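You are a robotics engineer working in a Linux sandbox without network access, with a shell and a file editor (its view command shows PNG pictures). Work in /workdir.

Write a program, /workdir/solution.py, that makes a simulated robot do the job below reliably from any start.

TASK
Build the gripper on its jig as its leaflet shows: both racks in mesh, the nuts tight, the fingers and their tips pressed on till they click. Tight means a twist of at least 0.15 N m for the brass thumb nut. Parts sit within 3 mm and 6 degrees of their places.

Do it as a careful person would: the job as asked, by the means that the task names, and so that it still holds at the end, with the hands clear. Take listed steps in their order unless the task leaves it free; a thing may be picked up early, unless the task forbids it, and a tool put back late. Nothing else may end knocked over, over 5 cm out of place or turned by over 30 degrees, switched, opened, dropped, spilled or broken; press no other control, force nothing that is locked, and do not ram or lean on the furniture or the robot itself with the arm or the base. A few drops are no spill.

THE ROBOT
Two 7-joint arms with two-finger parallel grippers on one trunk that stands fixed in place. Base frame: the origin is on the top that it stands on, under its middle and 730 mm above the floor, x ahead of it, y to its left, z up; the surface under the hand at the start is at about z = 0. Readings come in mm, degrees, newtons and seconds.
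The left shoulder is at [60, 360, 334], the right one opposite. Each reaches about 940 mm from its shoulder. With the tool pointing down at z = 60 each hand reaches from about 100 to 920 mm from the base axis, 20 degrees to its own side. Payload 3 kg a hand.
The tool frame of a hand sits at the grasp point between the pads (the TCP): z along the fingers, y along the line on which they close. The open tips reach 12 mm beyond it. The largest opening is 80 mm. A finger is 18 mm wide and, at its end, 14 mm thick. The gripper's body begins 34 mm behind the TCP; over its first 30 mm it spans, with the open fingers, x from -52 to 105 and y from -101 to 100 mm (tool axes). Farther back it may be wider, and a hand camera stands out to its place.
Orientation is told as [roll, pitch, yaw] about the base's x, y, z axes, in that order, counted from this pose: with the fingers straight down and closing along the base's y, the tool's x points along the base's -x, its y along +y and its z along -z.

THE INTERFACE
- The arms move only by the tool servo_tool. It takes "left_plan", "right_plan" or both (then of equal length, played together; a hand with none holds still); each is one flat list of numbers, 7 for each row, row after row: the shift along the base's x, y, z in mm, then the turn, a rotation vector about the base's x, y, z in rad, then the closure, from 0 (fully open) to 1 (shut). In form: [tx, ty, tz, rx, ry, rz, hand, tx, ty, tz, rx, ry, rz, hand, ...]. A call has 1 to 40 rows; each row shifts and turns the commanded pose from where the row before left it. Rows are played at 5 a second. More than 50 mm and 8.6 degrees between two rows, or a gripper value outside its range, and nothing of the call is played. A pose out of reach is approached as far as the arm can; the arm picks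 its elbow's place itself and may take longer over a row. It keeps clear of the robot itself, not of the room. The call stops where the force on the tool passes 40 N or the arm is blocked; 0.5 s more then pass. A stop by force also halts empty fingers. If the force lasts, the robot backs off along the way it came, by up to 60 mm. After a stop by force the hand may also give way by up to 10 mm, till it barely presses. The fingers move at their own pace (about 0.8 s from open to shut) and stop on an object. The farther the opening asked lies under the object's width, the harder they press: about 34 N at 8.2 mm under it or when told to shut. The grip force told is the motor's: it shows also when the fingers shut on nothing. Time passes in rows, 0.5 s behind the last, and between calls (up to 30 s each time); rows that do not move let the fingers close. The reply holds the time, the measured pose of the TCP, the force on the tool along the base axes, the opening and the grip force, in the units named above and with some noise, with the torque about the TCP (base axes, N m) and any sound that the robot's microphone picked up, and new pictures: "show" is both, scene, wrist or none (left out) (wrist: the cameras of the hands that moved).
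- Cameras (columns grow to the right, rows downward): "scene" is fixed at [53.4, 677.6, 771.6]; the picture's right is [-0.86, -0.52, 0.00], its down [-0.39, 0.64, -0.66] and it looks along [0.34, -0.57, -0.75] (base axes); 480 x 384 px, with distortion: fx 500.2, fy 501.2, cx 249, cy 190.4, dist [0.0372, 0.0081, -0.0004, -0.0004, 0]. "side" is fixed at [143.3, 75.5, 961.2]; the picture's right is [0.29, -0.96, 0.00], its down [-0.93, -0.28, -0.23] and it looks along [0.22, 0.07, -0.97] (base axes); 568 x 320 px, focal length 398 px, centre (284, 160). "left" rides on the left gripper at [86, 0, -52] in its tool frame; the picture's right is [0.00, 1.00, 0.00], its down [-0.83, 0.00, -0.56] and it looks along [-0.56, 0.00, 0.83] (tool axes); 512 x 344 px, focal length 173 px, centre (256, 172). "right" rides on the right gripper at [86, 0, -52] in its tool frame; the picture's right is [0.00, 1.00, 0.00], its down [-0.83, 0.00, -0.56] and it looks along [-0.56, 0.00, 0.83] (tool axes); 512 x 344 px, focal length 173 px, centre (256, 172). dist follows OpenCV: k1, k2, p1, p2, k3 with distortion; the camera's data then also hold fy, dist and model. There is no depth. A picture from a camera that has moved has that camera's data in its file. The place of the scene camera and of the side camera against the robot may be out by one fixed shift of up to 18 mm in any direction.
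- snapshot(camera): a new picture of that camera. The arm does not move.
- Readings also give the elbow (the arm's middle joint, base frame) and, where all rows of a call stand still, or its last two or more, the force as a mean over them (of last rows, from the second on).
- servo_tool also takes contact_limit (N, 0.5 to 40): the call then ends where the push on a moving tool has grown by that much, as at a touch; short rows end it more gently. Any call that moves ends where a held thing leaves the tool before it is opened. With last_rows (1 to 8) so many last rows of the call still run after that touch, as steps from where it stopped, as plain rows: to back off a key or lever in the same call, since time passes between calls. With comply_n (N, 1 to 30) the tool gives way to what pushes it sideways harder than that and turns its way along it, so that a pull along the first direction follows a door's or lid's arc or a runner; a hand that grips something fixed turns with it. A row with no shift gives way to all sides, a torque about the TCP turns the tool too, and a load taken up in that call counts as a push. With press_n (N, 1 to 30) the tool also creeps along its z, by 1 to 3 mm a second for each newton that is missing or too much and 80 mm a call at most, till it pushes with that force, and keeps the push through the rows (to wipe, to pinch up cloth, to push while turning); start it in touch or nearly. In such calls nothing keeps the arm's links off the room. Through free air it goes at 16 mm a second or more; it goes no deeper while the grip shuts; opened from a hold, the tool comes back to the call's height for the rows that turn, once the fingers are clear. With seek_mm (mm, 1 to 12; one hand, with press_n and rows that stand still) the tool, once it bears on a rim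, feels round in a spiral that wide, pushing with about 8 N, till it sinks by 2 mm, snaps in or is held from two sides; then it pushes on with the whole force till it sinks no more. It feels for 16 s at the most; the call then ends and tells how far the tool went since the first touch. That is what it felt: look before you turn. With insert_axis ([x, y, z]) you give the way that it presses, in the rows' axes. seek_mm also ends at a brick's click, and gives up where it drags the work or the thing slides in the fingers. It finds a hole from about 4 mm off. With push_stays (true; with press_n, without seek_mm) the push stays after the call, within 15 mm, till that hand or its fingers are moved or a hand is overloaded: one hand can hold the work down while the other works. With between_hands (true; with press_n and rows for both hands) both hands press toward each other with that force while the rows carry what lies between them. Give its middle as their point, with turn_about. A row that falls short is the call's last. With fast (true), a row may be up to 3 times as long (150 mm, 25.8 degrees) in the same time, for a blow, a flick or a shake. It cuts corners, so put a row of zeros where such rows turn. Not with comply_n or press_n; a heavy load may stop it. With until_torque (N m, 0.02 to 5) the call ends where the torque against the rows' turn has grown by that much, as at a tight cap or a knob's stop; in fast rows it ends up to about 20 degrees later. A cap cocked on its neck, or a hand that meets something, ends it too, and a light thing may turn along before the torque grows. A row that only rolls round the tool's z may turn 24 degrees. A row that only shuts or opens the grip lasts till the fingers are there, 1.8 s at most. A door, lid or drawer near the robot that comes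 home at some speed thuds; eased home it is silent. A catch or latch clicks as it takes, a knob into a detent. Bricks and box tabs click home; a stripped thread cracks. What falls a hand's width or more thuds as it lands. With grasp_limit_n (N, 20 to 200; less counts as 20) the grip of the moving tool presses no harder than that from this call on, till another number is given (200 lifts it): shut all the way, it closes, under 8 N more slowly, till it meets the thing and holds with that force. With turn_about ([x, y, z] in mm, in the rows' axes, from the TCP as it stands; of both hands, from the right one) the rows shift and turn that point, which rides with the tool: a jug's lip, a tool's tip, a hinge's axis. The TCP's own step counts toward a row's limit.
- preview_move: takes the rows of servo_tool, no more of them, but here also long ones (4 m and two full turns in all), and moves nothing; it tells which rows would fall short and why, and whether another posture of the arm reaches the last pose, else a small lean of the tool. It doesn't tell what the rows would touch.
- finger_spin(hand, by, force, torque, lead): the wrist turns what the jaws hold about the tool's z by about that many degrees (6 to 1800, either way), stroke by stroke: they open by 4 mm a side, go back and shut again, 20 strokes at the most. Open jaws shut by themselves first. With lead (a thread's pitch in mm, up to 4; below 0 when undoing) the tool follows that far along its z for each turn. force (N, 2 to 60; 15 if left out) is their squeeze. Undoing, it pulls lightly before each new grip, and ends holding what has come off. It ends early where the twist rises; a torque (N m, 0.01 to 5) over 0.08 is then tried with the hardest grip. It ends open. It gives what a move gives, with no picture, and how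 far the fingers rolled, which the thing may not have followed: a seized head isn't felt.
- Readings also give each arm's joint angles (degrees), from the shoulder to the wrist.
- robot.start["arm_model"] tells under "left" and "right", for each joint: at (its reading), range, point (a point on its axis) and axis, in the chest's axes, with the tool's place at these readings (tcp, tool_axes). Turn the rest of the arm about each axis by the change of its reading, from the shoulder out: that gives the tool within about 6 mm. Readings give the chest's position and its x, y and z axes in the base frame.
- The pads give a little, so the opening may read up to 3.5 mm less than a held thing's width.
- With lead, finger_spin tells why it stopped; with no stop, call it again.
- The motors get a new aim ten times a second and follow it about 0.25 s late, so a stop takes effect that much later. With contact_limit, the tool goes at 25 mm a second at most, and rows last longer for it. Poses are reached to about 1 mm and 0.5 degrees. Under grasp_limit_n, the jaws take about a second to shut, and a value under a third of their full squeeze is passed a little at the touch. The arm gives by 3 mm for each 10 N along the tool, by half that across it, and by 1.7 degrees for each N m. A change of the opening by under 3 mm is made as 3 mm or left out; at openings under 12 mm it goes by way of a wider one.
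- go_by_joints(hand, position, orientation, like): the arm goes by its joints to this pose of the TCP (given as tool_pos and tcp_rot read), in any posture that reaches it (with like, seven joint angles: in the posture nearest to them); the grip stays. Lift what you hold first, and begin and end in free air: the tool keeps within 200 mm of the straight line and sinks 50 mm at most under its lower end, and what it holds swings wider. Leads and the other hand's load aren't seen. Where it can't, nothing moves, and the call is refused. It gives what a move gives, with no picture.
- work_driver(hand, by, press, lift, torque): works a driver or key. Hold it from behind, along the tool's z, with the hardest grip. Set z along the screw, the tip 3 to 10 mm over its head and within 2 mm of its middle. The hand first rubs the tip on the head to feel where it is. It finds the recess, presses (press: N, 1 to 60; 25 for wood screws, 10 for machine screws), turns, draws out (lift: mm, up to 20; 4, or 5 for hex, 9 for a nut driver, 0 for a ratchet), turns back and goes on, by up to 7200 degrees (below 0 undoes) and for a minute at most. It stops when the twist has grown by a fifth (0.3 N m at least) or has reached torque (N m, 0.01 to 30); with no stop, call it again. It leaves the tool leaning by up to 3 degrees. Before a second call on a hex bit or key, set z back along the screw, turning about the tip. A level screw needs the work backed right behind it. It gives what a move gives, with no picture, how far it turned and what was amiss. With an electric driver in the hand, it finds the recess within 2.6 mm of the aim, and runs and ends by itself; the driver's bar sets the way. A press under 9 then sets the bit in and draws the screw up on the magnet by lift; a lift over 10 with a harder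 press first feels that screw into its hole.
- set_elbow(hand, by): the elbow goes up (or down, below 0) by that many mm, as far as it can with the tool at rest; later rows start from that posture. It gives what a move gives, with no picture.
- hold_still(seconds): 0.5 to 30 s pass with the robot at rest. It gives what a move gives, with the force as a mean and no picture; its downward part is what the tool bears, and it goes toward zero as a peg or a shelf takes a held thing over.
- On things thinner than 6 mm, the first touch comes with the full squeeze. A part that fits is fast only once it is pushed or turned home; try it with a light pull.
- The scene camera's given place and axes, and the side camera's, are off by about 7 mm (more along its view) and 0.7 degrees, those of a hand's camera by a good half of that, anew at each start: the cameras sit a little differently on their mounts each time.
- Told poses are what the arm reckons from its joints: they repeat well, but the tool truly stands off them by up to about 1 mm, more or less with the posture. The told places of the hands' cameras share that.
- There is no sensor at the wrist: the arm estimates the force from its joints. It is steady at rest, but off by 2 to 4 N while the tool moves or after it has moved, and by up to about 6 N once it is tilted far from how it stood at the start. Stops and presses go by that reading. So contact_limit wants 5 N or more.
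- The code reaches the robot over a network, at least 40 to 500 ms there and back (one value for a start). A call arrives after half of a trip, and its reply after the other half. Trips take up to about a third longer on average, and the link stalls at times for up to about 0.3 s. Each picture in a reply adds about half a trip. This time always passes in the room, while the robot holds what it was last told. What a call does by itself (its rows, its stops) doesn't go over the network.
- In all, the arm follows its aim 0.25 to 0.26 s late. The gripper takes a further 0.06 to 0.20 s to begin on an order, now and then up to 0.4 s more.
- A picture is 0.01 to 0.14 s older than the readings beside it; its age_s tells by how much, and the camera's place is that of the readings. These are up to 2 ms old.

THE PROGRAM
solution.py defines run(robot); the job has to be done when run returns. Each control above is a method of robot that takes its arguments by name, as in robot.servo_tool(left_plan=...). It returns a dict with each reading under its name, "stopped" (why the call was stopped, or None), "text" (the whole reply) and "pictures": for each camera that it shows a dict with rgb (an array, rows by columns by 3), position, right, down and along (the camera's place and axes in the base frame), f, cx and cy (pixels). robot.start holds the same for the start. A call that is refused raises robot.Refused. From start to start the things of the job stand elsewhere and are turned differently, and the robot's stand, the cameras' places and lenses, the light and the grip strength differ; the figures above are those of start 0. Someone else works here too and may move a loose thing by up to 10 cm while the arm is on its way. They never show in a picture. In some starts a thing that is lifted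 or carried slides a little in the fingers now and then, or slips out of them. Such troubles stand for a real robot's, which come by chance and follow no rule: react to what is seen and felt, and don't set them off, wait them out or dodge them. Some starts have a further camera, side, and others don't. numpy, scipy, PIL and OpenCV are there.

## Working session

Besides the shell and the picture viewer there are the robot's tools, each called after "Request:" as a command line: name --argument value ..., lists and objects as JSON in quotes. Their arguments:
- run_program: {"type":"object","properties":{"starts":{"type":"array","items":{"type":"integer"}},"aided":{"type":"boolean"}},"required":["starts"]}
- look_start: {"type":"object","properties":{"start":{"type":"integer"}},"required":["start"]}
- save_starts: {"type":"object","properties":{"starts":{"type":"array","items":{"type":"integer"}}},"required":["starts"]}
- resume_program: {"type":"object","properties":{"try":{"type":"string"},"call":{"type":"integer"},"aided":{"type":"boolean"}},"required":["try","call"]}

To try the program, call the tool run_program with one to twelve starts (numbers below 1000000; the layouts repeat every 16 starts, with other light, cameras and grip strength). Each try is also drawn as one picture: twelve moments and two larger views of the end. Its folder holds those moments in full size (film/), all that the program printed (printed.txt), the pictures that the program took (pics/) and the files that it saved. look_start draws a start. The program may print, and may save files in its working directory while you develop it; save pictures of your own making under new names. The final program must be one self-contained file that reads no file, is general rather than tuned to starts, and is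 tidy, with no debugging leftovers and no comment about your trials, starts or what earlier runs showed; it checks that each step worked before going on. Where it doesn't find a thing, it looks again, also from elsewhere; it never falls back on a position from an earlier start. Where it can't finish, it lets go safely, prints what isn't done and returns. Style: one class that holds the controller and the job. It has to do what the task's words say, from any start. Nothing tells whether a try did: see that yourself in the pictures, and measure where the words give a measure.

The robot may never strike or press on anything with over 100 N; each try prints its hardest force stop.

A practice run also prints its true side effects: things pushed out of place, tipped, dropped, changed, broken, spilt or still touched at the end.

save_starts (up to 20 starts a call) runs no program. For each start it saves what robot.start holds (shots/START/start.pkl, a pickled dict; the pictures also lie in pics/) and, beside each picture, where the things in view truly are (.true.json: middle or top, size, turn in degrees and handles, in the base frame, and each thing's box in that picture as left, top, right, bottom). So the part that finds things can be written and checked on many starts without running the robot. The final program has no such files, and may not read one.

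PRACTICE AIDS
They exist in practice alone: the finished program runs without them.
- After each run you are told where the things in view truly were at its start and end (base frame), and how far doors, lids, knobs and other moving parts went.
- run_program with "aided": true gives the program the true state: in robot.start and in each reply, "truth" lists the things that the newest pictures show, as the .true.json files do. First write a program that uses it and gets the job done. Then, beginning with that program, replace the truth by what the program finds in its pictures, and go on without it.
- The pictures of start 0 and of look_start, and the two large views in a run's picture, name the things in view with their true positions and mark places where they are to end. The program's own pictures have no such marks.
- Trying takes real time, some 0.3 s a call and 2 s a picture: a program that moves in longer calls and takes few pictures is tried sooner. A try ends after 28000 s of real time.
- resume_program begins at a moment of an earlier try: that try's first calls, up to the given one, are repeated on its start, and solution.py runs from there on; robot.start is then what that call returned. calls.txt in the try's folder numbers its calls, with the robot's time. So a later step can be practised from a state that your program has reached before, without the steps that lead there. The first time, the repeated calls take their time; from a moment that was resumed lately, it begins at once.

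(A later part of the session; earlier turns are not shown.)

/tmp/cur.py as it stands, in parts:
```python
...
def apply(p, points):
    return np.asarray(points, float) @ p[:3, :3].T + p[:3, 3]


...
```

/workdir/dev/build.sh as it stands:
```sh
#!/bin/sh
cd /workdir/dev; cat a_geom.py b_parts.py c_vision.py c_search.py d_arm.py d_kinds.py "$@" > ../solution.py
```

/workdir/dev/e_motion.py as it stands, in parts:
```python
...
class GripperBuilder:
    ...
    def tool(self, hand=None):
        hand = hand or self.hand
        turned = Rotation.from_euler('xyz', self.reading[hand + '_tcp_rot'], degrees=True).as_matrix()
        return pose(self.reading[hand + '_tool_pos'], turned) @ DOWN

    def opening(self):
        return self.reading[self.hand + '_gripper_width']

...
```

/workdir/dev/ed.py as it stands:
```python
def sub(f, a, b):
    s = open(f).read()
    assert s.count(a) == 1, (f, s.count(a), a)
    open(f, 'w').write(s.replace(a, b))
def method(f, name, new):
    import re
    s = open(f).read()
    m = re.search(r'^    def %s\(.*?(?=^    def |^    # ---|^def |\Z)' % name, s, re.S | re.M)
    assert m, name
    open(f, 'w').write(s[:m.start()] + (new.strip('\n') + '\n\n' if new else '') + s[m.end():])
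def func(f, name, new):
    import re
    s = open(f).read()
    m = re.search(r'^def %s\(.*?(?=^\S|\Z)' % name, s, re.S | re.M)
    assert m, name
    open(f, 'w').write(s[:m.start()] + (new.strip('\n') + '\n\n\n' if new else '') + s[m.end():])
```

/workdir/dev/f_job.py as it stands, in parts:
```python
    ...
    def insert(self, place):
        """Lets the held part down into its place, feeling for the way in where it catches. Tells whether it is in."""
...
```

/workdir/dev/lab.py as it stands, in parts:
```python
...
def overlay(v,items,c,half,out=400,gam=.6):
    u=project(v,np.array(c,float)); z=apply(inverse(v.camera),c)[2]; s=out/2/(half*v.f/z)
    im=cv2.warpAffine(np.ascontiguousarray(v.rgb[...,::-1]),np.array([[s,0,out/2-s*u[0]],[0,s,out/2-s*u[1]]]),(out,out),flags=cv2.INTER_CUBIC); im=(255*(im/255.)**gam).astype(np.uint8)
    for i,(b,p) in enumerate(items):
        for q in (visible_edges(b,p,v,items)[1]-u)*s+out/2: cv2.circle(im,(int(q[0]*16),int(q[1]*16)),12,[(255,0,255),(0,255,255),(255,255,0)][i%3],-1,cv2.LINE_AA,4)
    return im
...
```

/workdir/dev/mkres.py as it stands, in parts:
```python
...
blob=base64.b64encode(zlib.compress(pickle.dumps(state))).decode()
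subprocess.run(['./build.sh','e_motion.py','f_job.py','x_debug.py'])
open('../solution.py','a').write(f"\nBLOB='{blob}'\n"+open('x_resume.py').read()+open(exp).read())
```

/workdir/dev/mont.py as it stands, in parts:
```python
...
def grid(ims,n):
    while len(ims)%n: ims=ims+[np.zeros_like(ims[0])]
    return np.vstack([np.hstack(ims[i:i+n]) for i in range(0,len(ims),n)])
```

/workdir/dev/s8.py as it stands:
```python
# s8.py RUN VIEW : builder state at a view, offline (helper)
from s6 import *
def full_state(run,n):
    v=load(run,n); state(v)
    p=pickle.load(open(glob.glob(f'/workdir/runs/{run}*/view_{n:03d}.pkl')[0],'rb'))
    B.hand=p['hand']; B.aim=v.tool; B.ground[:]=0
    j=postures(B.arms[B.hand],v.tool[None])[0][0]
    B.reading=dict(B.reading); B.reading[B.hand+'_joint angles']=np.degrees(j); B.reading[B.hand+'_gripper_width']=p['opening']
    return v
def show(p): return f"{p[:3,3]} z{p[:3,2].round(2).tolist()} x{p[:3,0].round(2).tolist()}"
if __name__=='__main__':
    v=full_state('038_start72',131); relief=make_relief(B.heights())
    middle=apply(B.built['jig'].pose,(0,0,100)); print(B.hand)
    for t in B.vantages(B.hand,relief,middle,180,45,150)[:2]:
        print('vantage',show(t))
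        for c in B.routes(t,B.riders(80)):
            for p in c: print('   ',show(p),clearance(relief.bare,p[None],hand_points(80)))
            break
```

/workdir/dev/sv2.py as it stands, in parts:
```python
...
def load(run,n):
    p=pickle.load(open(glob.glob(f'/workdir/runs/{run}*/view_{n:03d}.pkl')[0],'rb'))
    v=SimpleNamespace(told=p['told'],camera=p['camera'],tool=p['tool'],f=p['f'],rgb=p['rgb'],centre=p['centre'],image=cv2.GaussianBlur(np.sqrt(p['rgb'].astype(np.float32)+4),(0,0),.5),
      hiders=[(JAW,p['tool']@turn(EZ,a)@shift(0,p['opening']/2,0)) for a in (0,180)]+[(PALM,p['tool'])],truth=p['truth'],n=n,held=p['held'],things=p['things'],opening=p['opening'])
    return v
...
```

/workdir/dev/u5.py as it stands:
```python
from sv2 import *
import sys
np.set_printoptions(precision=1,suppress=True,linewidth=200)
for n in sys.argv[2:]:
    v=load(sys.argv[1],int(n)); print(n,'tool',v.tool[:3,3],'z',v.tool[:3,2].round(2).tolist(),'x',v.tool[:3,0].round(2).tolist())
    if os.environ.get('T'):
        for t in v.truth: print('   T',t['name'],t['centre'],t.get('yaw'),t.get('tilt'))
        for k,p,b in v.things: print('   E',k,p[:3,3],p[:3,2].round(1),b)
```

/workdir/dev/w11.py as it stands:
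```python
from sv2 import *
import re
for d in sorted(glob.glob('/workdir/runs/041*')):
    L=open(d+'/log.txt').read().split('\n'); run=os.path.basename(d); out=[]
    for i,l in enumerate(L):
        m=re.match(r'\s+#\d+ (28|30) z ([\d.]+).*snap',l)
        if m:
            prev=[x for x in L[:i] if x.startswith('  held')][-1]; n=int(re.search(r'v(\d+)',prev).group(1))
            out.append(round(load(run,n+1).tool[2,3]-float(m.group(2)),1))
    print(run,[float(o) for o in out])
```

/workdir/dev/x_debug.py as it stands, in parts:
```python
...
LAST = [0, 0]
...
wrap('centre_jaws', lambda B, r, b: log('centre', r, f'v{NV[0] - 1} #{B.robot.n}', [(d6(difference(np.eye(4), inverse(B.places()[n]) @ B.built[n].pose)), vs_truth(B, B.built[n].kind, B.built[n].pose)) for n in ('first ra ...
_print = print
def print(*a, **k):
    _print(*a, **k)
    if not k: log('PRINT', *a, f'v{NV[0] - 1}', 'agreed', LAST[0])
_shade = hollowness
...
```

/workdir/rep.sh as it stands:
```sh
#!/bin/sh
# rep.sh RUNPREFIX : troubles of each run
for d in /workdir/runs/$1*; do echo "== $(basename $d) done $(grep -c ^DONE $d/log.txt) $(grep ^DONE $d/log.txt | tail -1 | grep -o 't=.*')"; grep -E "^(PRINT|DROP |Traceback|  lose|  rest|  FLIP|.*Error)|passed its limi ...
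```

```bash
cd /workdir; N=16 W=150 ./rep.sh 041; grep -h -A3 "heard: snap" runs/041_start80/log.txt | cut -c1-170 | head -20; cd dev; sed -i "s/03\[78\]/041/" w11.py; python w11.py
```

```text
== 041_start79 done 13 t=2205.2 cpu=151
 lose rack [333. 233. 132.] from jig [-63. 58.]
 the rack slipped out of the fingers. v54 0.7
 rest tumbled rack [290. 218. 5.] [0. 1. 0.] 0.52
 rest rack [290. 218. 5.] [-0. 1. -0.] est-true [-1. 0.2 0.3] yaw -124.1/-124.0 tilt 90.1/90 v62
 lose nut [447. 158. 135.] from jig [ 51. -18.]
 the nut slipped out of the fingers. v93 0.87
 rest tumbled nut [465. 164. 10.] [-1. 0.1 -0. ] 0.62
 rest nut [465. 164. 10.] [-1. -0.2 -0. ] est-true [-1. 0.4 -0. ] yaw -84.1/95.0 tilt 90.0/90 v101
 lose nut [257. 285. 0.] from jig [-139. 110.]
 a nut is not where it was. v104 0.26
 rest nut [254. 284. -0.] [-0. -0. 1.] est-true [-1.1 0.3 -0.5] yaw 12.0/-57.0 tilt 0.0/0 v112
PRINT The gripper is built. v167 0.63
== 041_start80 done 13 t=1417.0 cpu=98
PRINT The gripper is built. v124 0.58
== 041_start81 done 13 t=1576.5 cpu=163
 lose housing [274. 129. 0.] from jig [-122. 5.]
 a housing is not where it was. v20 0.03
 rest housing [251. 71. 1.] [-0. -0. 1.] est-true [-1.2 -0.4 0. ] yaw 19.0/-161.0 tilt 0.0/0 v28
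 the rack has slid in the fingers. v57 0.51
PRINT The gripper is built. v142 0.59
== 041_start82 done 13 t=1659.0 cpu=123
 the motor has slid in the fingers. v26 0.38
 lose motor [286. 156. 0.] from jig [-112. 80.]
 a motor is not where it was. v27 0.23
 rest motor [291. 158. -1.] [0. 0. 1.] est-true [ 0.6 0.5 -1. ] yaw 6.0/57.0 tilt 0.0/0 v35
 the cover wasn't gripped well. v82 0.87
PRINT The gripper is built. v154 0.47
== 041_start83 done 13 t=1949.0 cpu=221
 the housing has slid in the fingers. v25 0.58
 lose finger [244. 22. 112.] from jig [-152. -103.]
 the finger slipped out of the fingers. v94 0.86
 rest finger [161. -9. 11.] [ 1. 0. -0.] est-true [0.3 0.2 1.3] yaw -76.0/103.0 tilt 90.6/91 v102
 FLIPPED [-25.9, -39.6, 109.5, 162.1, 119.2, 46.6, -125.0]
 lose finger [408. 314. 12.] from jig [ 11. 188.]
 no way to take a finger. v113 0.84
 rest finger [409. 315. 13.] [-1. 0. -0.2] est-true [-0.5 0.5 1. ] yaw 59.8/-120.0 tilt 101.9/103 v118
 lose tip [379. 37. 205.] from jig [-18. -88.]
 the tip slipped out of the fingers. v133 0.75
 rest tip [271. 237. 8.] [-1. -0. 0.] est-true [ 1.3 -0.1 0.3] yaw 101.2/178.0 tilt 90.0/90 v140
 the tip has slid in the fingers. v162 0.52
PRINT The gripper is built. v172 0.28
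== 041_start84 done 13 t=1400.1 cpu=111
 FLIPPED [25.7, 35.6, 43.4, 132.7, -90.9, 31.5, 109.8]
PRINT The gripper is built. v124 0.51
   #658 28 z 127.5 F [-4.8, -7.9, 26.4] w 17.9 | heard: snap
    push (28,) at [-1.3  0.1  0.   0.2  0.2 -0. ]
   #659 4 z 127.9 F [-1.2, -1.3, 4.1] w 17.9 | 
    push (4,) at [-0.2 -0.1  0.3 -0.1  0.3  0.1]
--
   #718 28 z 128.1 F [-1.6, -7.5, 27.5] w 17.9 | heard: snap
    push (28,) at [ 2.2 -1.8  0.6  0.3 -0.6  0.3]
   #719 4 z 128.2 F [1.2, -1.3, 4.5] w 17.9 | 
    push (4,) at [ 0.3 -0.5  0.7 -0.  -0.3  0.3]
--
   #783 28 z 141.5 F [-4.0, -7.1, 28.8] w 24.7 | heard: snap
    push (28,) at [ 1.7 -0.1  1.6  0.3  1.2  0.3]
   #784 4 z 142.3 F [-0.2, -2.5, 3.7] w 24.7 | 
    push (4,) at [ 2.2 -0.7  2.3 -0.2  0.5  0.2]
--
   #860 28 z 142.1 F [0.1, -1.9, 27.6] w 24.7 | heard: snap
    push (28,) at [ 0.2  4.3  2.6 -0.4 -1.5 -0.4]
   #861 4 z 142.5 F [0.3, -0.3, 4.8] w 24.7 | 
    push (4,) at [ 0.2  3.1  2.9 -0.1 -1.  -0.3]
041_start79 [28.4, 28.4, 28.5, 28.6]
041_start80 [28.8, 28.1, 29.9, 29.9]
041_start81 [29.2, 28.9, 28.9, 28.1]
041_start82 [28.8, 29.2, 28.9]
041_start83 [30.0, 29.0, 29.8, 30.2]
041_start84 [28.9, 28.7, 29.1, 28.6]
```

```bash
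cd /workdir; grep -B7 -A5 "wasn't gripped" runs/041_start82/log.txt | grep -v preview | cut -c1-190; echo; grep -E "snap|click" runs/041_start82/log.txt | cut -c1-200; echo; sed -n '/rest finger \[161/,/DONE first finger/p' runs/041_start83/log.txt | grep -v preview | cut -c1-170 | head -40; grep -h ^centre runs/041*/log.txt | sed 's/array//g; s/  */ /g' | cut -c1-260
```

```text
  assembly [ 0.2 -0.   0.7 -0.  -0.1  0. ] seat [ 0.  0.  0. -0.  0.  0.] 0.0
  confirm True v78 [ 0.5 -0.1  0.   0.   0.   0. ] 0.52 est-true [ 0.8 -0.5 -0. ] yaw 89.9/-162.0 tilt 0.1/0
  assembly [ 0.2 -0.   0.8  0.  -0.   0. ] seat [ 0. -0.  0. -0.  0.  0.] 0.8
  confirm True v79 [ 0.3  0.   0.  -0.   0.1 -0. ] 0.67 est-true [ 0.8 -0.8  0.3] yaw 90.0/90.0 tilt 0.0/0
  assembly [ 0.2 -0.1  0.7 -0.  -0.   0. ] seat [-0. -0. -0. -0.  0. -0.] 0.8
  confirm True v80 [-0.1 -0.3  0.   0.   0.2 -0.1] 0.73 est-true [ 1.3 -0.7  0.3] yaw -90.0/-90.0 tilt 0.1/0
  refit cover v82 [0.5 0.2 0.2 0.  0.  0.2] 0.87 est-true [ 0.6 -0.3  0.3] yaw 90.0/-90.0 tilt 0.0/0
PRINT Trying again: the cover wasn't gripped well. v82 agreed 0.87
  assembly [ 0. -0.  0.  0.  0. -0.] seat [ 0. -0.  0. -0. -0.  0.] 0.0
  assembly [ 0.2 -0.2  0.7 -0.1 -0.1  0. ] seat [ 0.1 -0.   0.   0.   0.  -0. ] 0.0
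  confirm True v84 [ 0.6 -0.1  0.   0.   0.  -0. ] 0.78 est-true [ 0.8 -0.5 -0. ] yaw 89.9/-162.0 tilt 0.0/0
  assembly [ 0.2 -0.2  0.6 -0.1 -0.   0. ] seat [-0.  -0.1 -0.  -0.   0.   0.1] 0.84
  confirm True v85 [ 0.2  0.1  0.   0.   0.1 -0. ] 0.66 est-true [ 0.8 -0.7  0.2] yaw 90.0/90.0 tilt 0.1/0

   #904 28 z 129.7 F [-1.1, 2.2, 28.6] w 17.9 | heard: snap
   #961 28 z 115.2 F [1.2, 4.5, 28.3] w 17.9 | heard: snap
   #1031 28 z 143.7 F [0.2, 2.9, 28.3] w 24.6 | heard: snap
   #1107 8 3 z 144.4 F [0.5, -1.4, 2.5] w 24.6 | the right tool went since the first touch: [0.8, -1.6, -8.1] heard: snap stopped in row 10: it sank and bears again, or is held from two sides

  rest finger [161.  -9.  11.] [ 1.  0. -0.] est-true [0.3 0.2 1.3] yaw -76.0/103.0 tilt 90.6/91 v102
find_again missing [] v102 #804
  FLIPPED [-25.9, -39.6, 109.5, 162.1, 119.2, 46.6, -125.0]
  refit finger v104 [ 0.2 -0.6  0.2  0.   0.  -0.1] 0.82 est-true [ 0.4 -0.4  1.5] yaw -76.3/103.0 tilt 90.6/91
  take True 1  lean 23.0 w 16.9 spot [array([347., -35.])] #820
  set_down [338. -48.  73.] #827
  refit finger v106 [-0.1  2.2  0.1  0.  -0.  -0.2] 0.82 est-true [0.1 1.  0.1] yaw -60.2/120.0 tilt 0.0/0
  take True 1  lean 8.0 w 18.0 spot [] #844
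  held v108 [-0.5 -0.7 -0.6  0.1  0.  -0.1] 0.76 0.29 est-true [-0.   1.5  0.8] yaw -90.3/90.0 tilt 0.8/1
  assembly [ 0.3 -0.7  0.   0.  -0.7 -0.1] seat [-0.1  0.  -0.1  0.  -0.1  0.1] 0.74
    sink (18, 3) False at [ 0.1  0.4 17.7  0.1 -0.  -0.4]
  held v109 [-0.  -0.1 -0.1 -0.   0.   0. ] 0.75 0.42 est-true [-0.3  1.1  0.5] yaw -90.4/90.0 tilt 0.8/1
  assembly [ 0.3 -0.3 -0.1  0.2 -0.6 -0.2] seat [-0.1  0.1  0.1 -0.2  0.5 -0.1] 0.66
    sink (10, 1.2) False at [-0.1 -0.9 10.3 -0.3 -0.4  0.2]
    sink (3, 2.5) False at [-0.1 -0.1  3.  -0.3 -0.4  0.2]
    sink (-3.5, 1.2) True at [-0.5 -0.   1.7 -0.3 -0.3  0.2]
   #862 28 z 129.4 F [-6.0, -4.4, 27.0] w 18.0 | heard: snap
    push (28,) at [-1.3  1.2  0.3  0.  -0.2  0.2]
   #863 4 z 129.7 F [-0.6, -0.3, 2.2] w 18.0 | 
    push (4,) at [-0.3 -0.2  0.5 -0.3 -0.3  0.2]
  assembly [ 0.2 -0.  -0.   0.4 -0.6 -0.1] seat [ 0.3  0.4  0.1 -0.2 -1.4 -0.1] 0.51
  confirm True v110 [ 0.1 -0.1  0.  -0.2 -0.2 -0.1] 0.85 est-true [ 0.2  1.9 -0.4] yaw -90.2/90.0 tilt 1.7/1
DONE first finger #866 t=1286.8 cpu=110
centre True v167 #1160 [(([ 0.5, -0. , 0.3, -2.6, -0.6, 0. ]), 'est-true [ 0. 0.5 -0.3] yaw 90.1/90.0 tilt 3.3/4'), (([ 0.4, 0. , 0.2, -3.9, 0.2, 0.1]), 'est-true [ 0.6 1.1 -0.5] yaw -89.9/-90.0 tilt 3.3/4')]
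centre False v120 #896 [(([-10. , -0.6, 0.3, -3.5, -0.6, -0.1]), 'est-true [ 0. -5.6 -1. ] yaw 89.9/89.0 tilt 3.8/4'), (([-10.4, 0.2, 0.2, -1.5, 0.1, 0.2]), 'est-true [ 0.8 11.5 -1.2] yaw -89.9/-90.0 tilt 1.2/2')]
centre False v122 #915 [(([-3. , -0.2, 0.2, -3.1, -0.7, 0.1]), 'est-true [ 0. -1.7 -1.2] yaw 90.1/90.0 tilt 3.6/4'), (([-1.4, 0.2, 0.2, -1.7, 0.2, 0.1]), 'est-true [ 1.1 2.2 -1.3] yaw -89.9/-90.0 tilt 1.3/2')]
centre True v124 #923 [(([-0.2, -0.3, 0.2, -3. , 0. , -0. ]), 'est-true [-0.3 1.4 -1.2] yaw 89.9/90.0 tilt 3.3/4'), (([-1.2, 0.3, 0.2, -1.7, 0.1, 0.2]), 'est-true [ 0.8 2.2 -1.3] yaw -89.8/-90.0 tilt 1.4/2')]
centre False v140 #1061 [(([-0.3, -0.5, 0.3, -2.7, -0.2, 0.1]), 'est-true [-1.3 -0.6 0.4] yaw 90.6/91.0 tilt 3.1/4'), (([-1.6, -0.1, 0.3, -4.4, -0.1, 0.2]), 'est-true [-0.4 1.5 0.3] yaw -89.3/-89.0 tilt 4.0/4')]
centre True v142 #1069 [(([-0.4, -0.9, 0.2, -3.2, -0. , 0. ]), 'est-true [-1.3 -0.9 0.4] yaw 90.4/91.0 tilt 3.5/4'), (([-0.6, -0.2, 0.1, -3.7, 0.1, 0.2]), 'est-true [-0.8 0.3 0.2] yaw -89.4/-89.0 tilt 3.4/4')]
centre True v154 #1131 [(([-0.2, -0.6, 0.4, -3.4, 0.5, 0.2]), 'est-true [ 1.2 0.3 -0.2] yaw 90.1/90.0 tilt 4.0/4'), (([ 1.1, 0.5, 0.2, -3.7, 0.1, -0. ]), 'est-true [ 1.9 0.7 -0.5] yaw -90.1/-90.0 tilt 3.1/4')]
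centre False v170 #1299 [(([ 1.6, -0.8, 0.2, -3.1, 0.1, -0. ]), 'est-true [0.2 1.7 1.4] yaw 90.0/90.0 tilt 3.6/3'), (([-0.9, 0.4, 0.1, -4.1, 0. , 0.4]), 'est-true [1.5 0.4 1.2] yaw -89.6/-90.0 tilt 3.6/4')]
centre True v172 #1307 [(([ 0.2, -0.9, 0.2, -2.2, 0.2, -0. ]), 'est-true [0.5 0.3 1.6] yaw 89.8/90.0 tilt 2.8/3'), (([-1. , 0.3, 0. , -4.3, -0. , 0.4]), 'est-true [1.5 0.5 1.2] yaw -89.7/-90.0 tilt 3.7/4')]
centre False v120 #912 [(([-8. , -0.5, 0.4, -2.6, -0.1, 0.3]), 'est-true [-0.2 -7.9 -0.4] yaw 90.2/90.0 tilt 3.2/4'), (([-5.2, 0.1, 0.2, -3.7, 0.4, 0.2]), 'est-true [-0. 0.6 -1. ] yaw -89.9/-89.0 tilt 3.1/4')]
centre False v122 #931 [(([-1.1, -0.6, 0.3, -2.7, -0.2, 0.3]), 'est-true [-0.3 -1. -0.6] yaw 90.2/90.0 tilt 3.2/4'), (([-4.9, -0.3, 0.2, -4.3, 0.2, 0. ]), 'est-true [-0.5 4.4 -1.1] yaw -90.0/-89.0 tilt 3.8/4')]
centre True v124 #939 [(([-1.3, -0.7, 0.3, -3.6, 0.3, 0.2]), 'est-true [-0.4 -0.9 -0.6] yaw 90.1/90.0 tilt 4.1/4'), (([-0.5, 0. , 0.2, -3.9, 0.4, 0.2]), 'est-true [-0.1 0.1 -1. ] yaw -89.9/-89.0 tilt 3.4/4')]
```

```bash
cd /workdir/dev; cat > w14.py <<'EOF'
from s8 import *
from lab import overlay, grid
ims=[]
for run,ns in (('041_start80',(119,120,121)),('041_start84',(119,120,121))):
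    for n in ns:
        v=load(run,n); nxt=load(run,121)
        jig=[p for k,p,b in v.things if k=='jig'][0]
        print(run,n,show(v.tool),[(t['name'][-6:],t['centre']) for t in v.truth if t['name'] in('toothed rack','rubber fingertip')],[p[:3,3].round(1) for k,p,b in v.things if k in('rack','tip')])
        ims.append(overlay(v,[(KB[k],p) for k,p,b in nxt.things if k in('rack','finger','tip')],apply(jig,(0,0,110)),75,500))
cv2.imwrite('../v/a.png',grid(ims,3))
EOF
python w14.py
```

```text
041_start80 119 [437.9 173.5 211.7] z[-0.0, 0.0, -1.0] x[-1.0, 0.0, 0.0] [('d rack', [383.0, 200.0, 81.0]), ('d rack', [410.0, 149.0, 81.0]), ('gertip', [398.0, 216.0, 142.0]), ('gertip', [392.0, 134.0, 141.0])] [array([408.9, 148.9,  64.1]), array([381.4, 200.9,  64.4]), array([392.1, 132.7, 126.2]), array([396.8, 216.5, 127.1])]
041_start80 120 [281.8 103.2 110.4] z[0.32, 0.56, -0.77] x[0.38, 0.67, 0.64] [('d rack', [383.0, 200.0, 81.0]), ('d rack', [410.0, 149.0, 81.0]), ('gertip', [398.0, 216.0, 142.0]), ('gertip', [392.0, 134.0, 141.0])] [array([408.9, 148.9,  64.1]), array([381.4, 200.9,  64.4]), array([392.1, 132.7, 126.2]), array([396.8, 216.5, 127.1])]
041_start80 121 [438.9 176.3 212.1] z[-0.0, -0.0, -1.0] x[-1.0, 0.0, 0.0] [('d rack', [383.0, 191.0, 81.0]), ('d rack', [410.0, 156.0, 81.0]), ('gertip', [398.0, 207.0, 142.0]), ('gertip', [393.0, 140.0, 141.0])] [array([411.1, 150.6,  64.1]), array([383.5, 202.5,  63.8]), array([393.3, 134.1, 125.9]), array([398.4, 218.3, 126.5])]
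041_start84 119 [386.6  74.6 212.5] z[-0.0, 0.0, -1.0] x[-1.0, -0.0, 0.0] [('d rack', [333.0, 95.0, 81.0]), ('d rack', [360.0, 52.0, 81.0]), ('gertip', [350.0, 111.0, 141.0]), ('gertip', [342.0, 36.0, 141.0])] [array([359.7,  50.7,  65.4]), array([331.6,  94.6,  65.2]), array([342.6,  34.3, 127.4]), array([348.8, 110.7, 129.8])]
041_start84 120 [339.   73.4 186.9] z[0.34, 0.0, -0.94] x[-0.94, 0.0, -0.34] [('d rack', [333.0, 95.0, 81.0]), ('d rack', [360.0, 52.0, 81.0]), ('gertip', [350.0, 111.0, 141.0]), ('gertip', [342.0, 36.0, 141.0])] [array([359.7,  50.7,  65.4]), array([331.6,  94.6,  65.2]), array([342.6,  34.3, 127.4]), array([348.8, 110.7, 129.8])]
041_start84 121 [388.5  74.9 211.5] z[-0.0, -0.0, -1.0] x[-1.0, 0.0, 0.0] [('d rack', [333.0, 95.0, 81.0]), ('d rack', [359.0, 59.0, 81.0]), ('gertip', [350.0, 111.0, 141.0]), ('gertip', [342.0, 43.0, 141.0])] [array([359.7,  51.1,  64.7]), array([332.1,  95.7,  64.1]), array([342.6,  35.3, 126.8]), array([349.1, 111.3, 126.3])]
```

View /workdir/v/a.png

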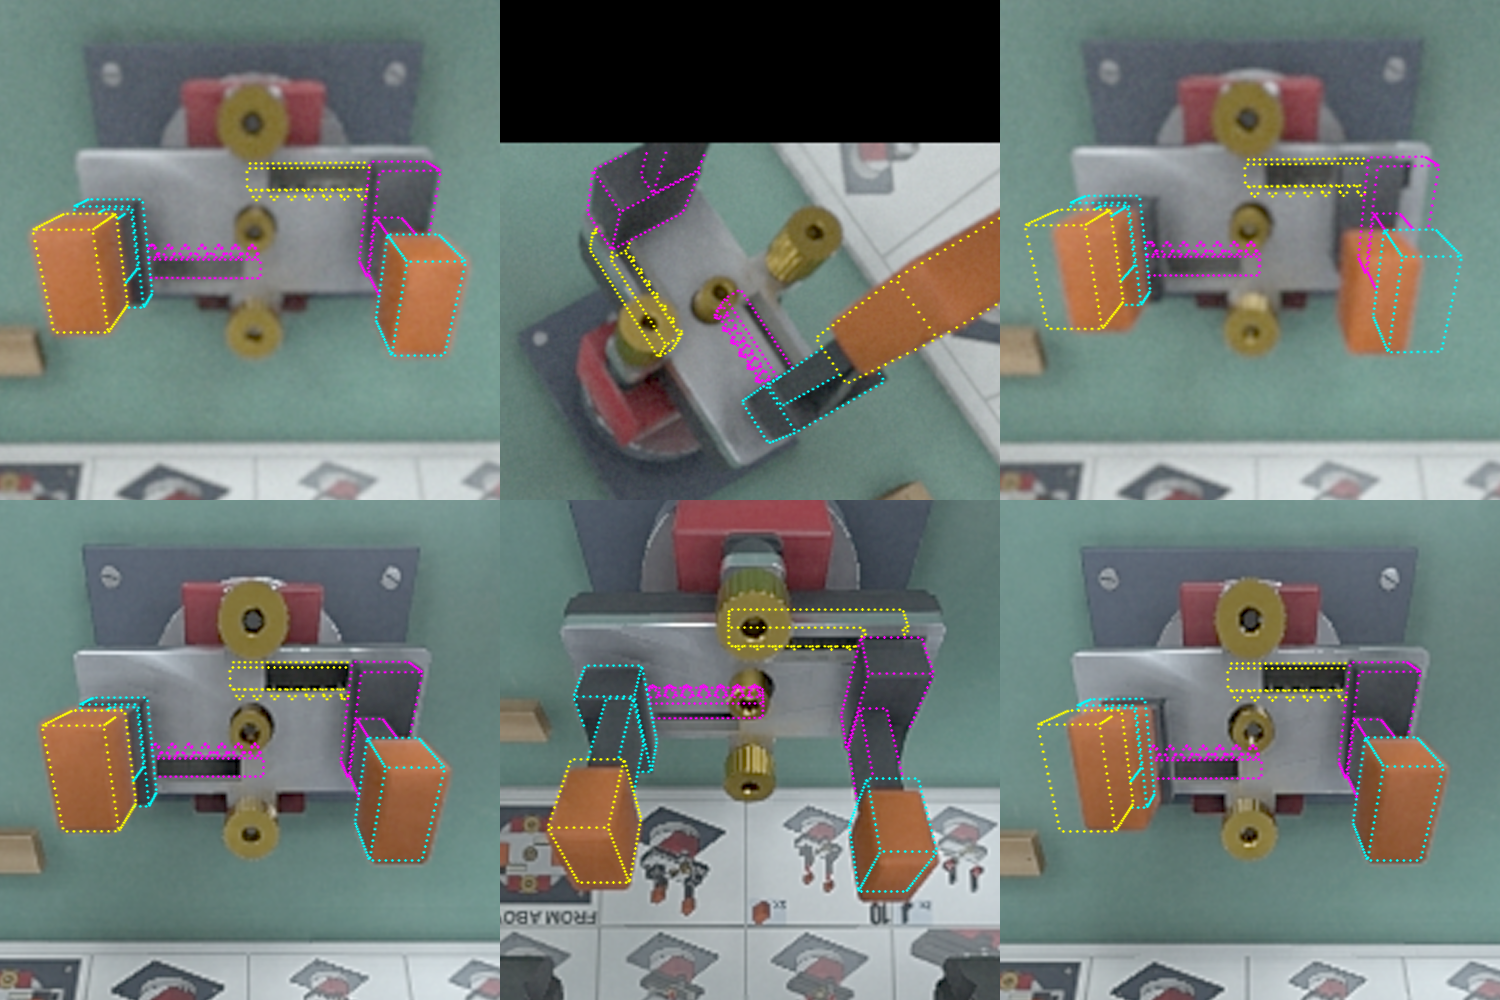

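```bash
cd /workdir; grep -A16 "wasn't gripped" runs/041_start82/log.txt | grep -v preview | tail -10| cut -c1-190; echo; sed -n '/DONE first finger/,/DONE second finger/p' runs/041_start83/log.txt | grep -v preview | cut -c1-170 | head -24; grep -c preview runs/041_start83/log.txt; cd dev; K=cover python sv2.py 041_start82 81:80:45 82:80:45 83:0 88:80:45; python u5.py 041_start82 82 87 88
```

```text
  confirm True v86 [-0.1 -0.1  0.   0.   0.4 -0.1] 0.78 est-true [ 1.4 -0.6  0.1] yaw -90.0/-90.0 tilt 0.4/0
  refit cover v88 [0.2 0.  0.1 0.  0.  0.1] 0.88 est-true [ 0.8 -0.3  0.5] yaw 90.1/-90.0 tilt 0.1/0
  take True 0  lean 0.0 w 46.1 spot [] #426
  held v90 [ 0.   0.9  0.  -0.   0.2 -0.2] 0.77 0.29 est-true [ 0.6 -0.9  0.3] yaw -90.1/-90.0 tilt 0.2/0
  assembly [ 0.6 -0.   0.6 -0.1 -0.4  0.4] 0.76
    sink (26.7, 3) False at [ 0.1  0.1 27.6 -0.1 -0.3  0.1]
  held v91 [ 0.1  0.1  0.   0.1  0.2 -0.1] 0.83 0.33 est-true [ 0.8 -0.3  1.1] yaw -89.6/-90.0 tilt 0.2/0
  assembly [ 0.6  0.   0.7 -0.1 -0.4  0.4] 0.78
    sink (18.7, 1.2) False at [-0.   0.4 18.8  0.2  0.1 -0.3]
    sink (3, 2.5) False at [-0.1  0.8  2.3  0.2  0.1 -0.3]

DONE first finger #866 t=1286.8 cpu=110
  lose finger [408. 314.  12.] from jig [ 11. 188.]
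PRINT Trying again: no way to take a finger. v113 agreed 0.84
  rest finger [409. 315.  13.] [-1.   0.  -0.2] est-true [-0.5  0.5  1. ] yaw 59.8/-120.0 tilt 101.9/103 v118
find_again missing [] v118 #942
  refit finger v120 [ 1.7  0.3 -0.1 -0.   0.  -0.3] 0.77 est-true [1.1 0.9 0.9] yaw 59.5/-120.0 tilt 101.9/103
  take True 0  lean 26.0 w 17.3 spot [array([241.,  48.])] #963
  set_down [268.  33.  49.] #971
  refit finger v122 [ 1.1 -0.4  1.2  0.   0.   2.1] 0.69 est-true [1.4 0.2 0.9] yaw -177.9/2.0 tilt 101.9/103
  take True 0  lean 20.0 w 16.9 spot [array([330., -37.])] #987
  set_down [346. -47.  68.] #994
  refit finger v124 [ 2.4  2.1  0.4  0.   0.  -0.1] 0.79 est-true [ 1.2 -0.5  0.4] yaw 89.9/-90.0 tilt 0.0/0
  take True 0  lean 8.0 w 18.0 spot [] #1011
  held v126 [-0.4  0.8 -0.5 -0.2 -0.   0.2] 0.59 0.18 est-true [ 0.1 -0.6  0.4] yaw 90.0/-90.0 tilt 0.4/1
  assembly [ 0.1 -0.2  1.   0.1 -0.4  0.1] seat [ 0.1 -0.  -0.  -0.  -1.  -0.1] 0.54
    sink (18, 3) False at [-0.6 -0.1 18.3 -0.   0.2  0.1]
  held v127 [ 0.   0.1  0.  -0.   0.   0. ] 0.7 0.38 est-true [ 0.1 -1.   0. ] yaw 90.0/-90.0 tilt 0.8/1
  assembly [ 0.1 -0.2  1.   0.3 -0.4  0.1] seat [ 0.   0.6  0.   0.1  0.2 -0. ] 0.52
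    sink (10, 1.2) False at [-0.4 -0.9 10.9 -0.  -0.   0. ]
    sink (3, 2.5) True at [-0.5 -0.8 10.7 -0.  -0.   0. ]
   #1028 8 3 z 117.0 F [1.7, 1.7, 3.3] w 18.0 | the left tool went since the first touch: [-0.3, -0.7, -10.1] stopped in row 10: it sank and bears again, or is held from 
    push (8,) at [-1.2 -0.   0.6  1.  -0.1 -0.2]
   #1029 28 z 115.3 F [-4.2, 3.1, 26.7] w 18.0 | heard: snap
    push (28,) at [-1.9 -1.6 -1.   1.3 -0.  -0.4]
136
82 tool [ 481.7 -116.9   56.3] z [0.0, -0.0, -1.0] x [0.0, 1.0, 0.0]
87 tool [ 502.6 -167.3   90.3] z [-0.01, 0.0, -1.0] x [-0.0, 1.0, 0.0]
88 tool [ 482.9 -117.    57. ] z [0.0, -0.0, -1.0] x [-0.0, 1.0, -0.0]
```

View /workdir/v/a.png

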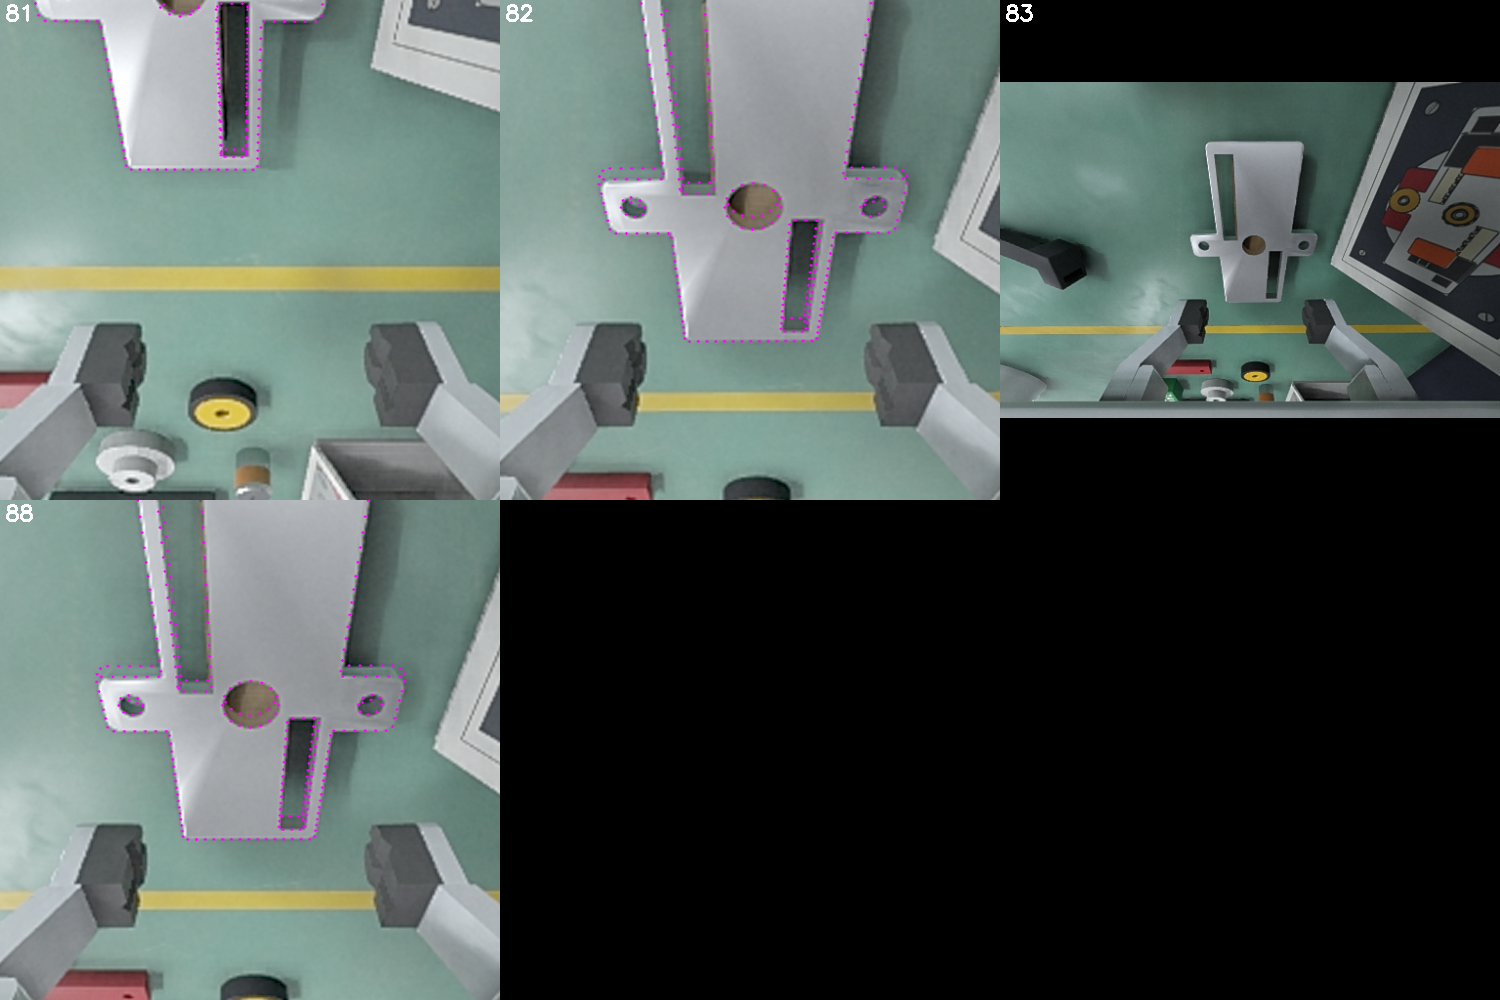

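```bash
cd /workdir/dev; cat > /tmp/e3.py <<'EOF'
import sys; sys.path.insert(0,'/workdir/dev')
from ed import *
sub('x_debug.py',"_print = print\n","SHUT = [0, 0]\ndef shut(B, r, b, width):\n    if width == 0: SHUT[:] = B.opening(), B.tool()[2, 3]\nwrap('set_opening', shut)\n_print = print\n")
sub('x_debug.py',"'agreed', LAST[0])","'agreed', LAST[0], *(SHUT if 'gripped' in str(a) else ()))")
EOF
python /tmp/e3.py; ./build.sh e_motion.py f_job.py x_debug.py; python -c "import ast;ast.parse(open('../solution.py').read())"
```

```text
(no output)
```

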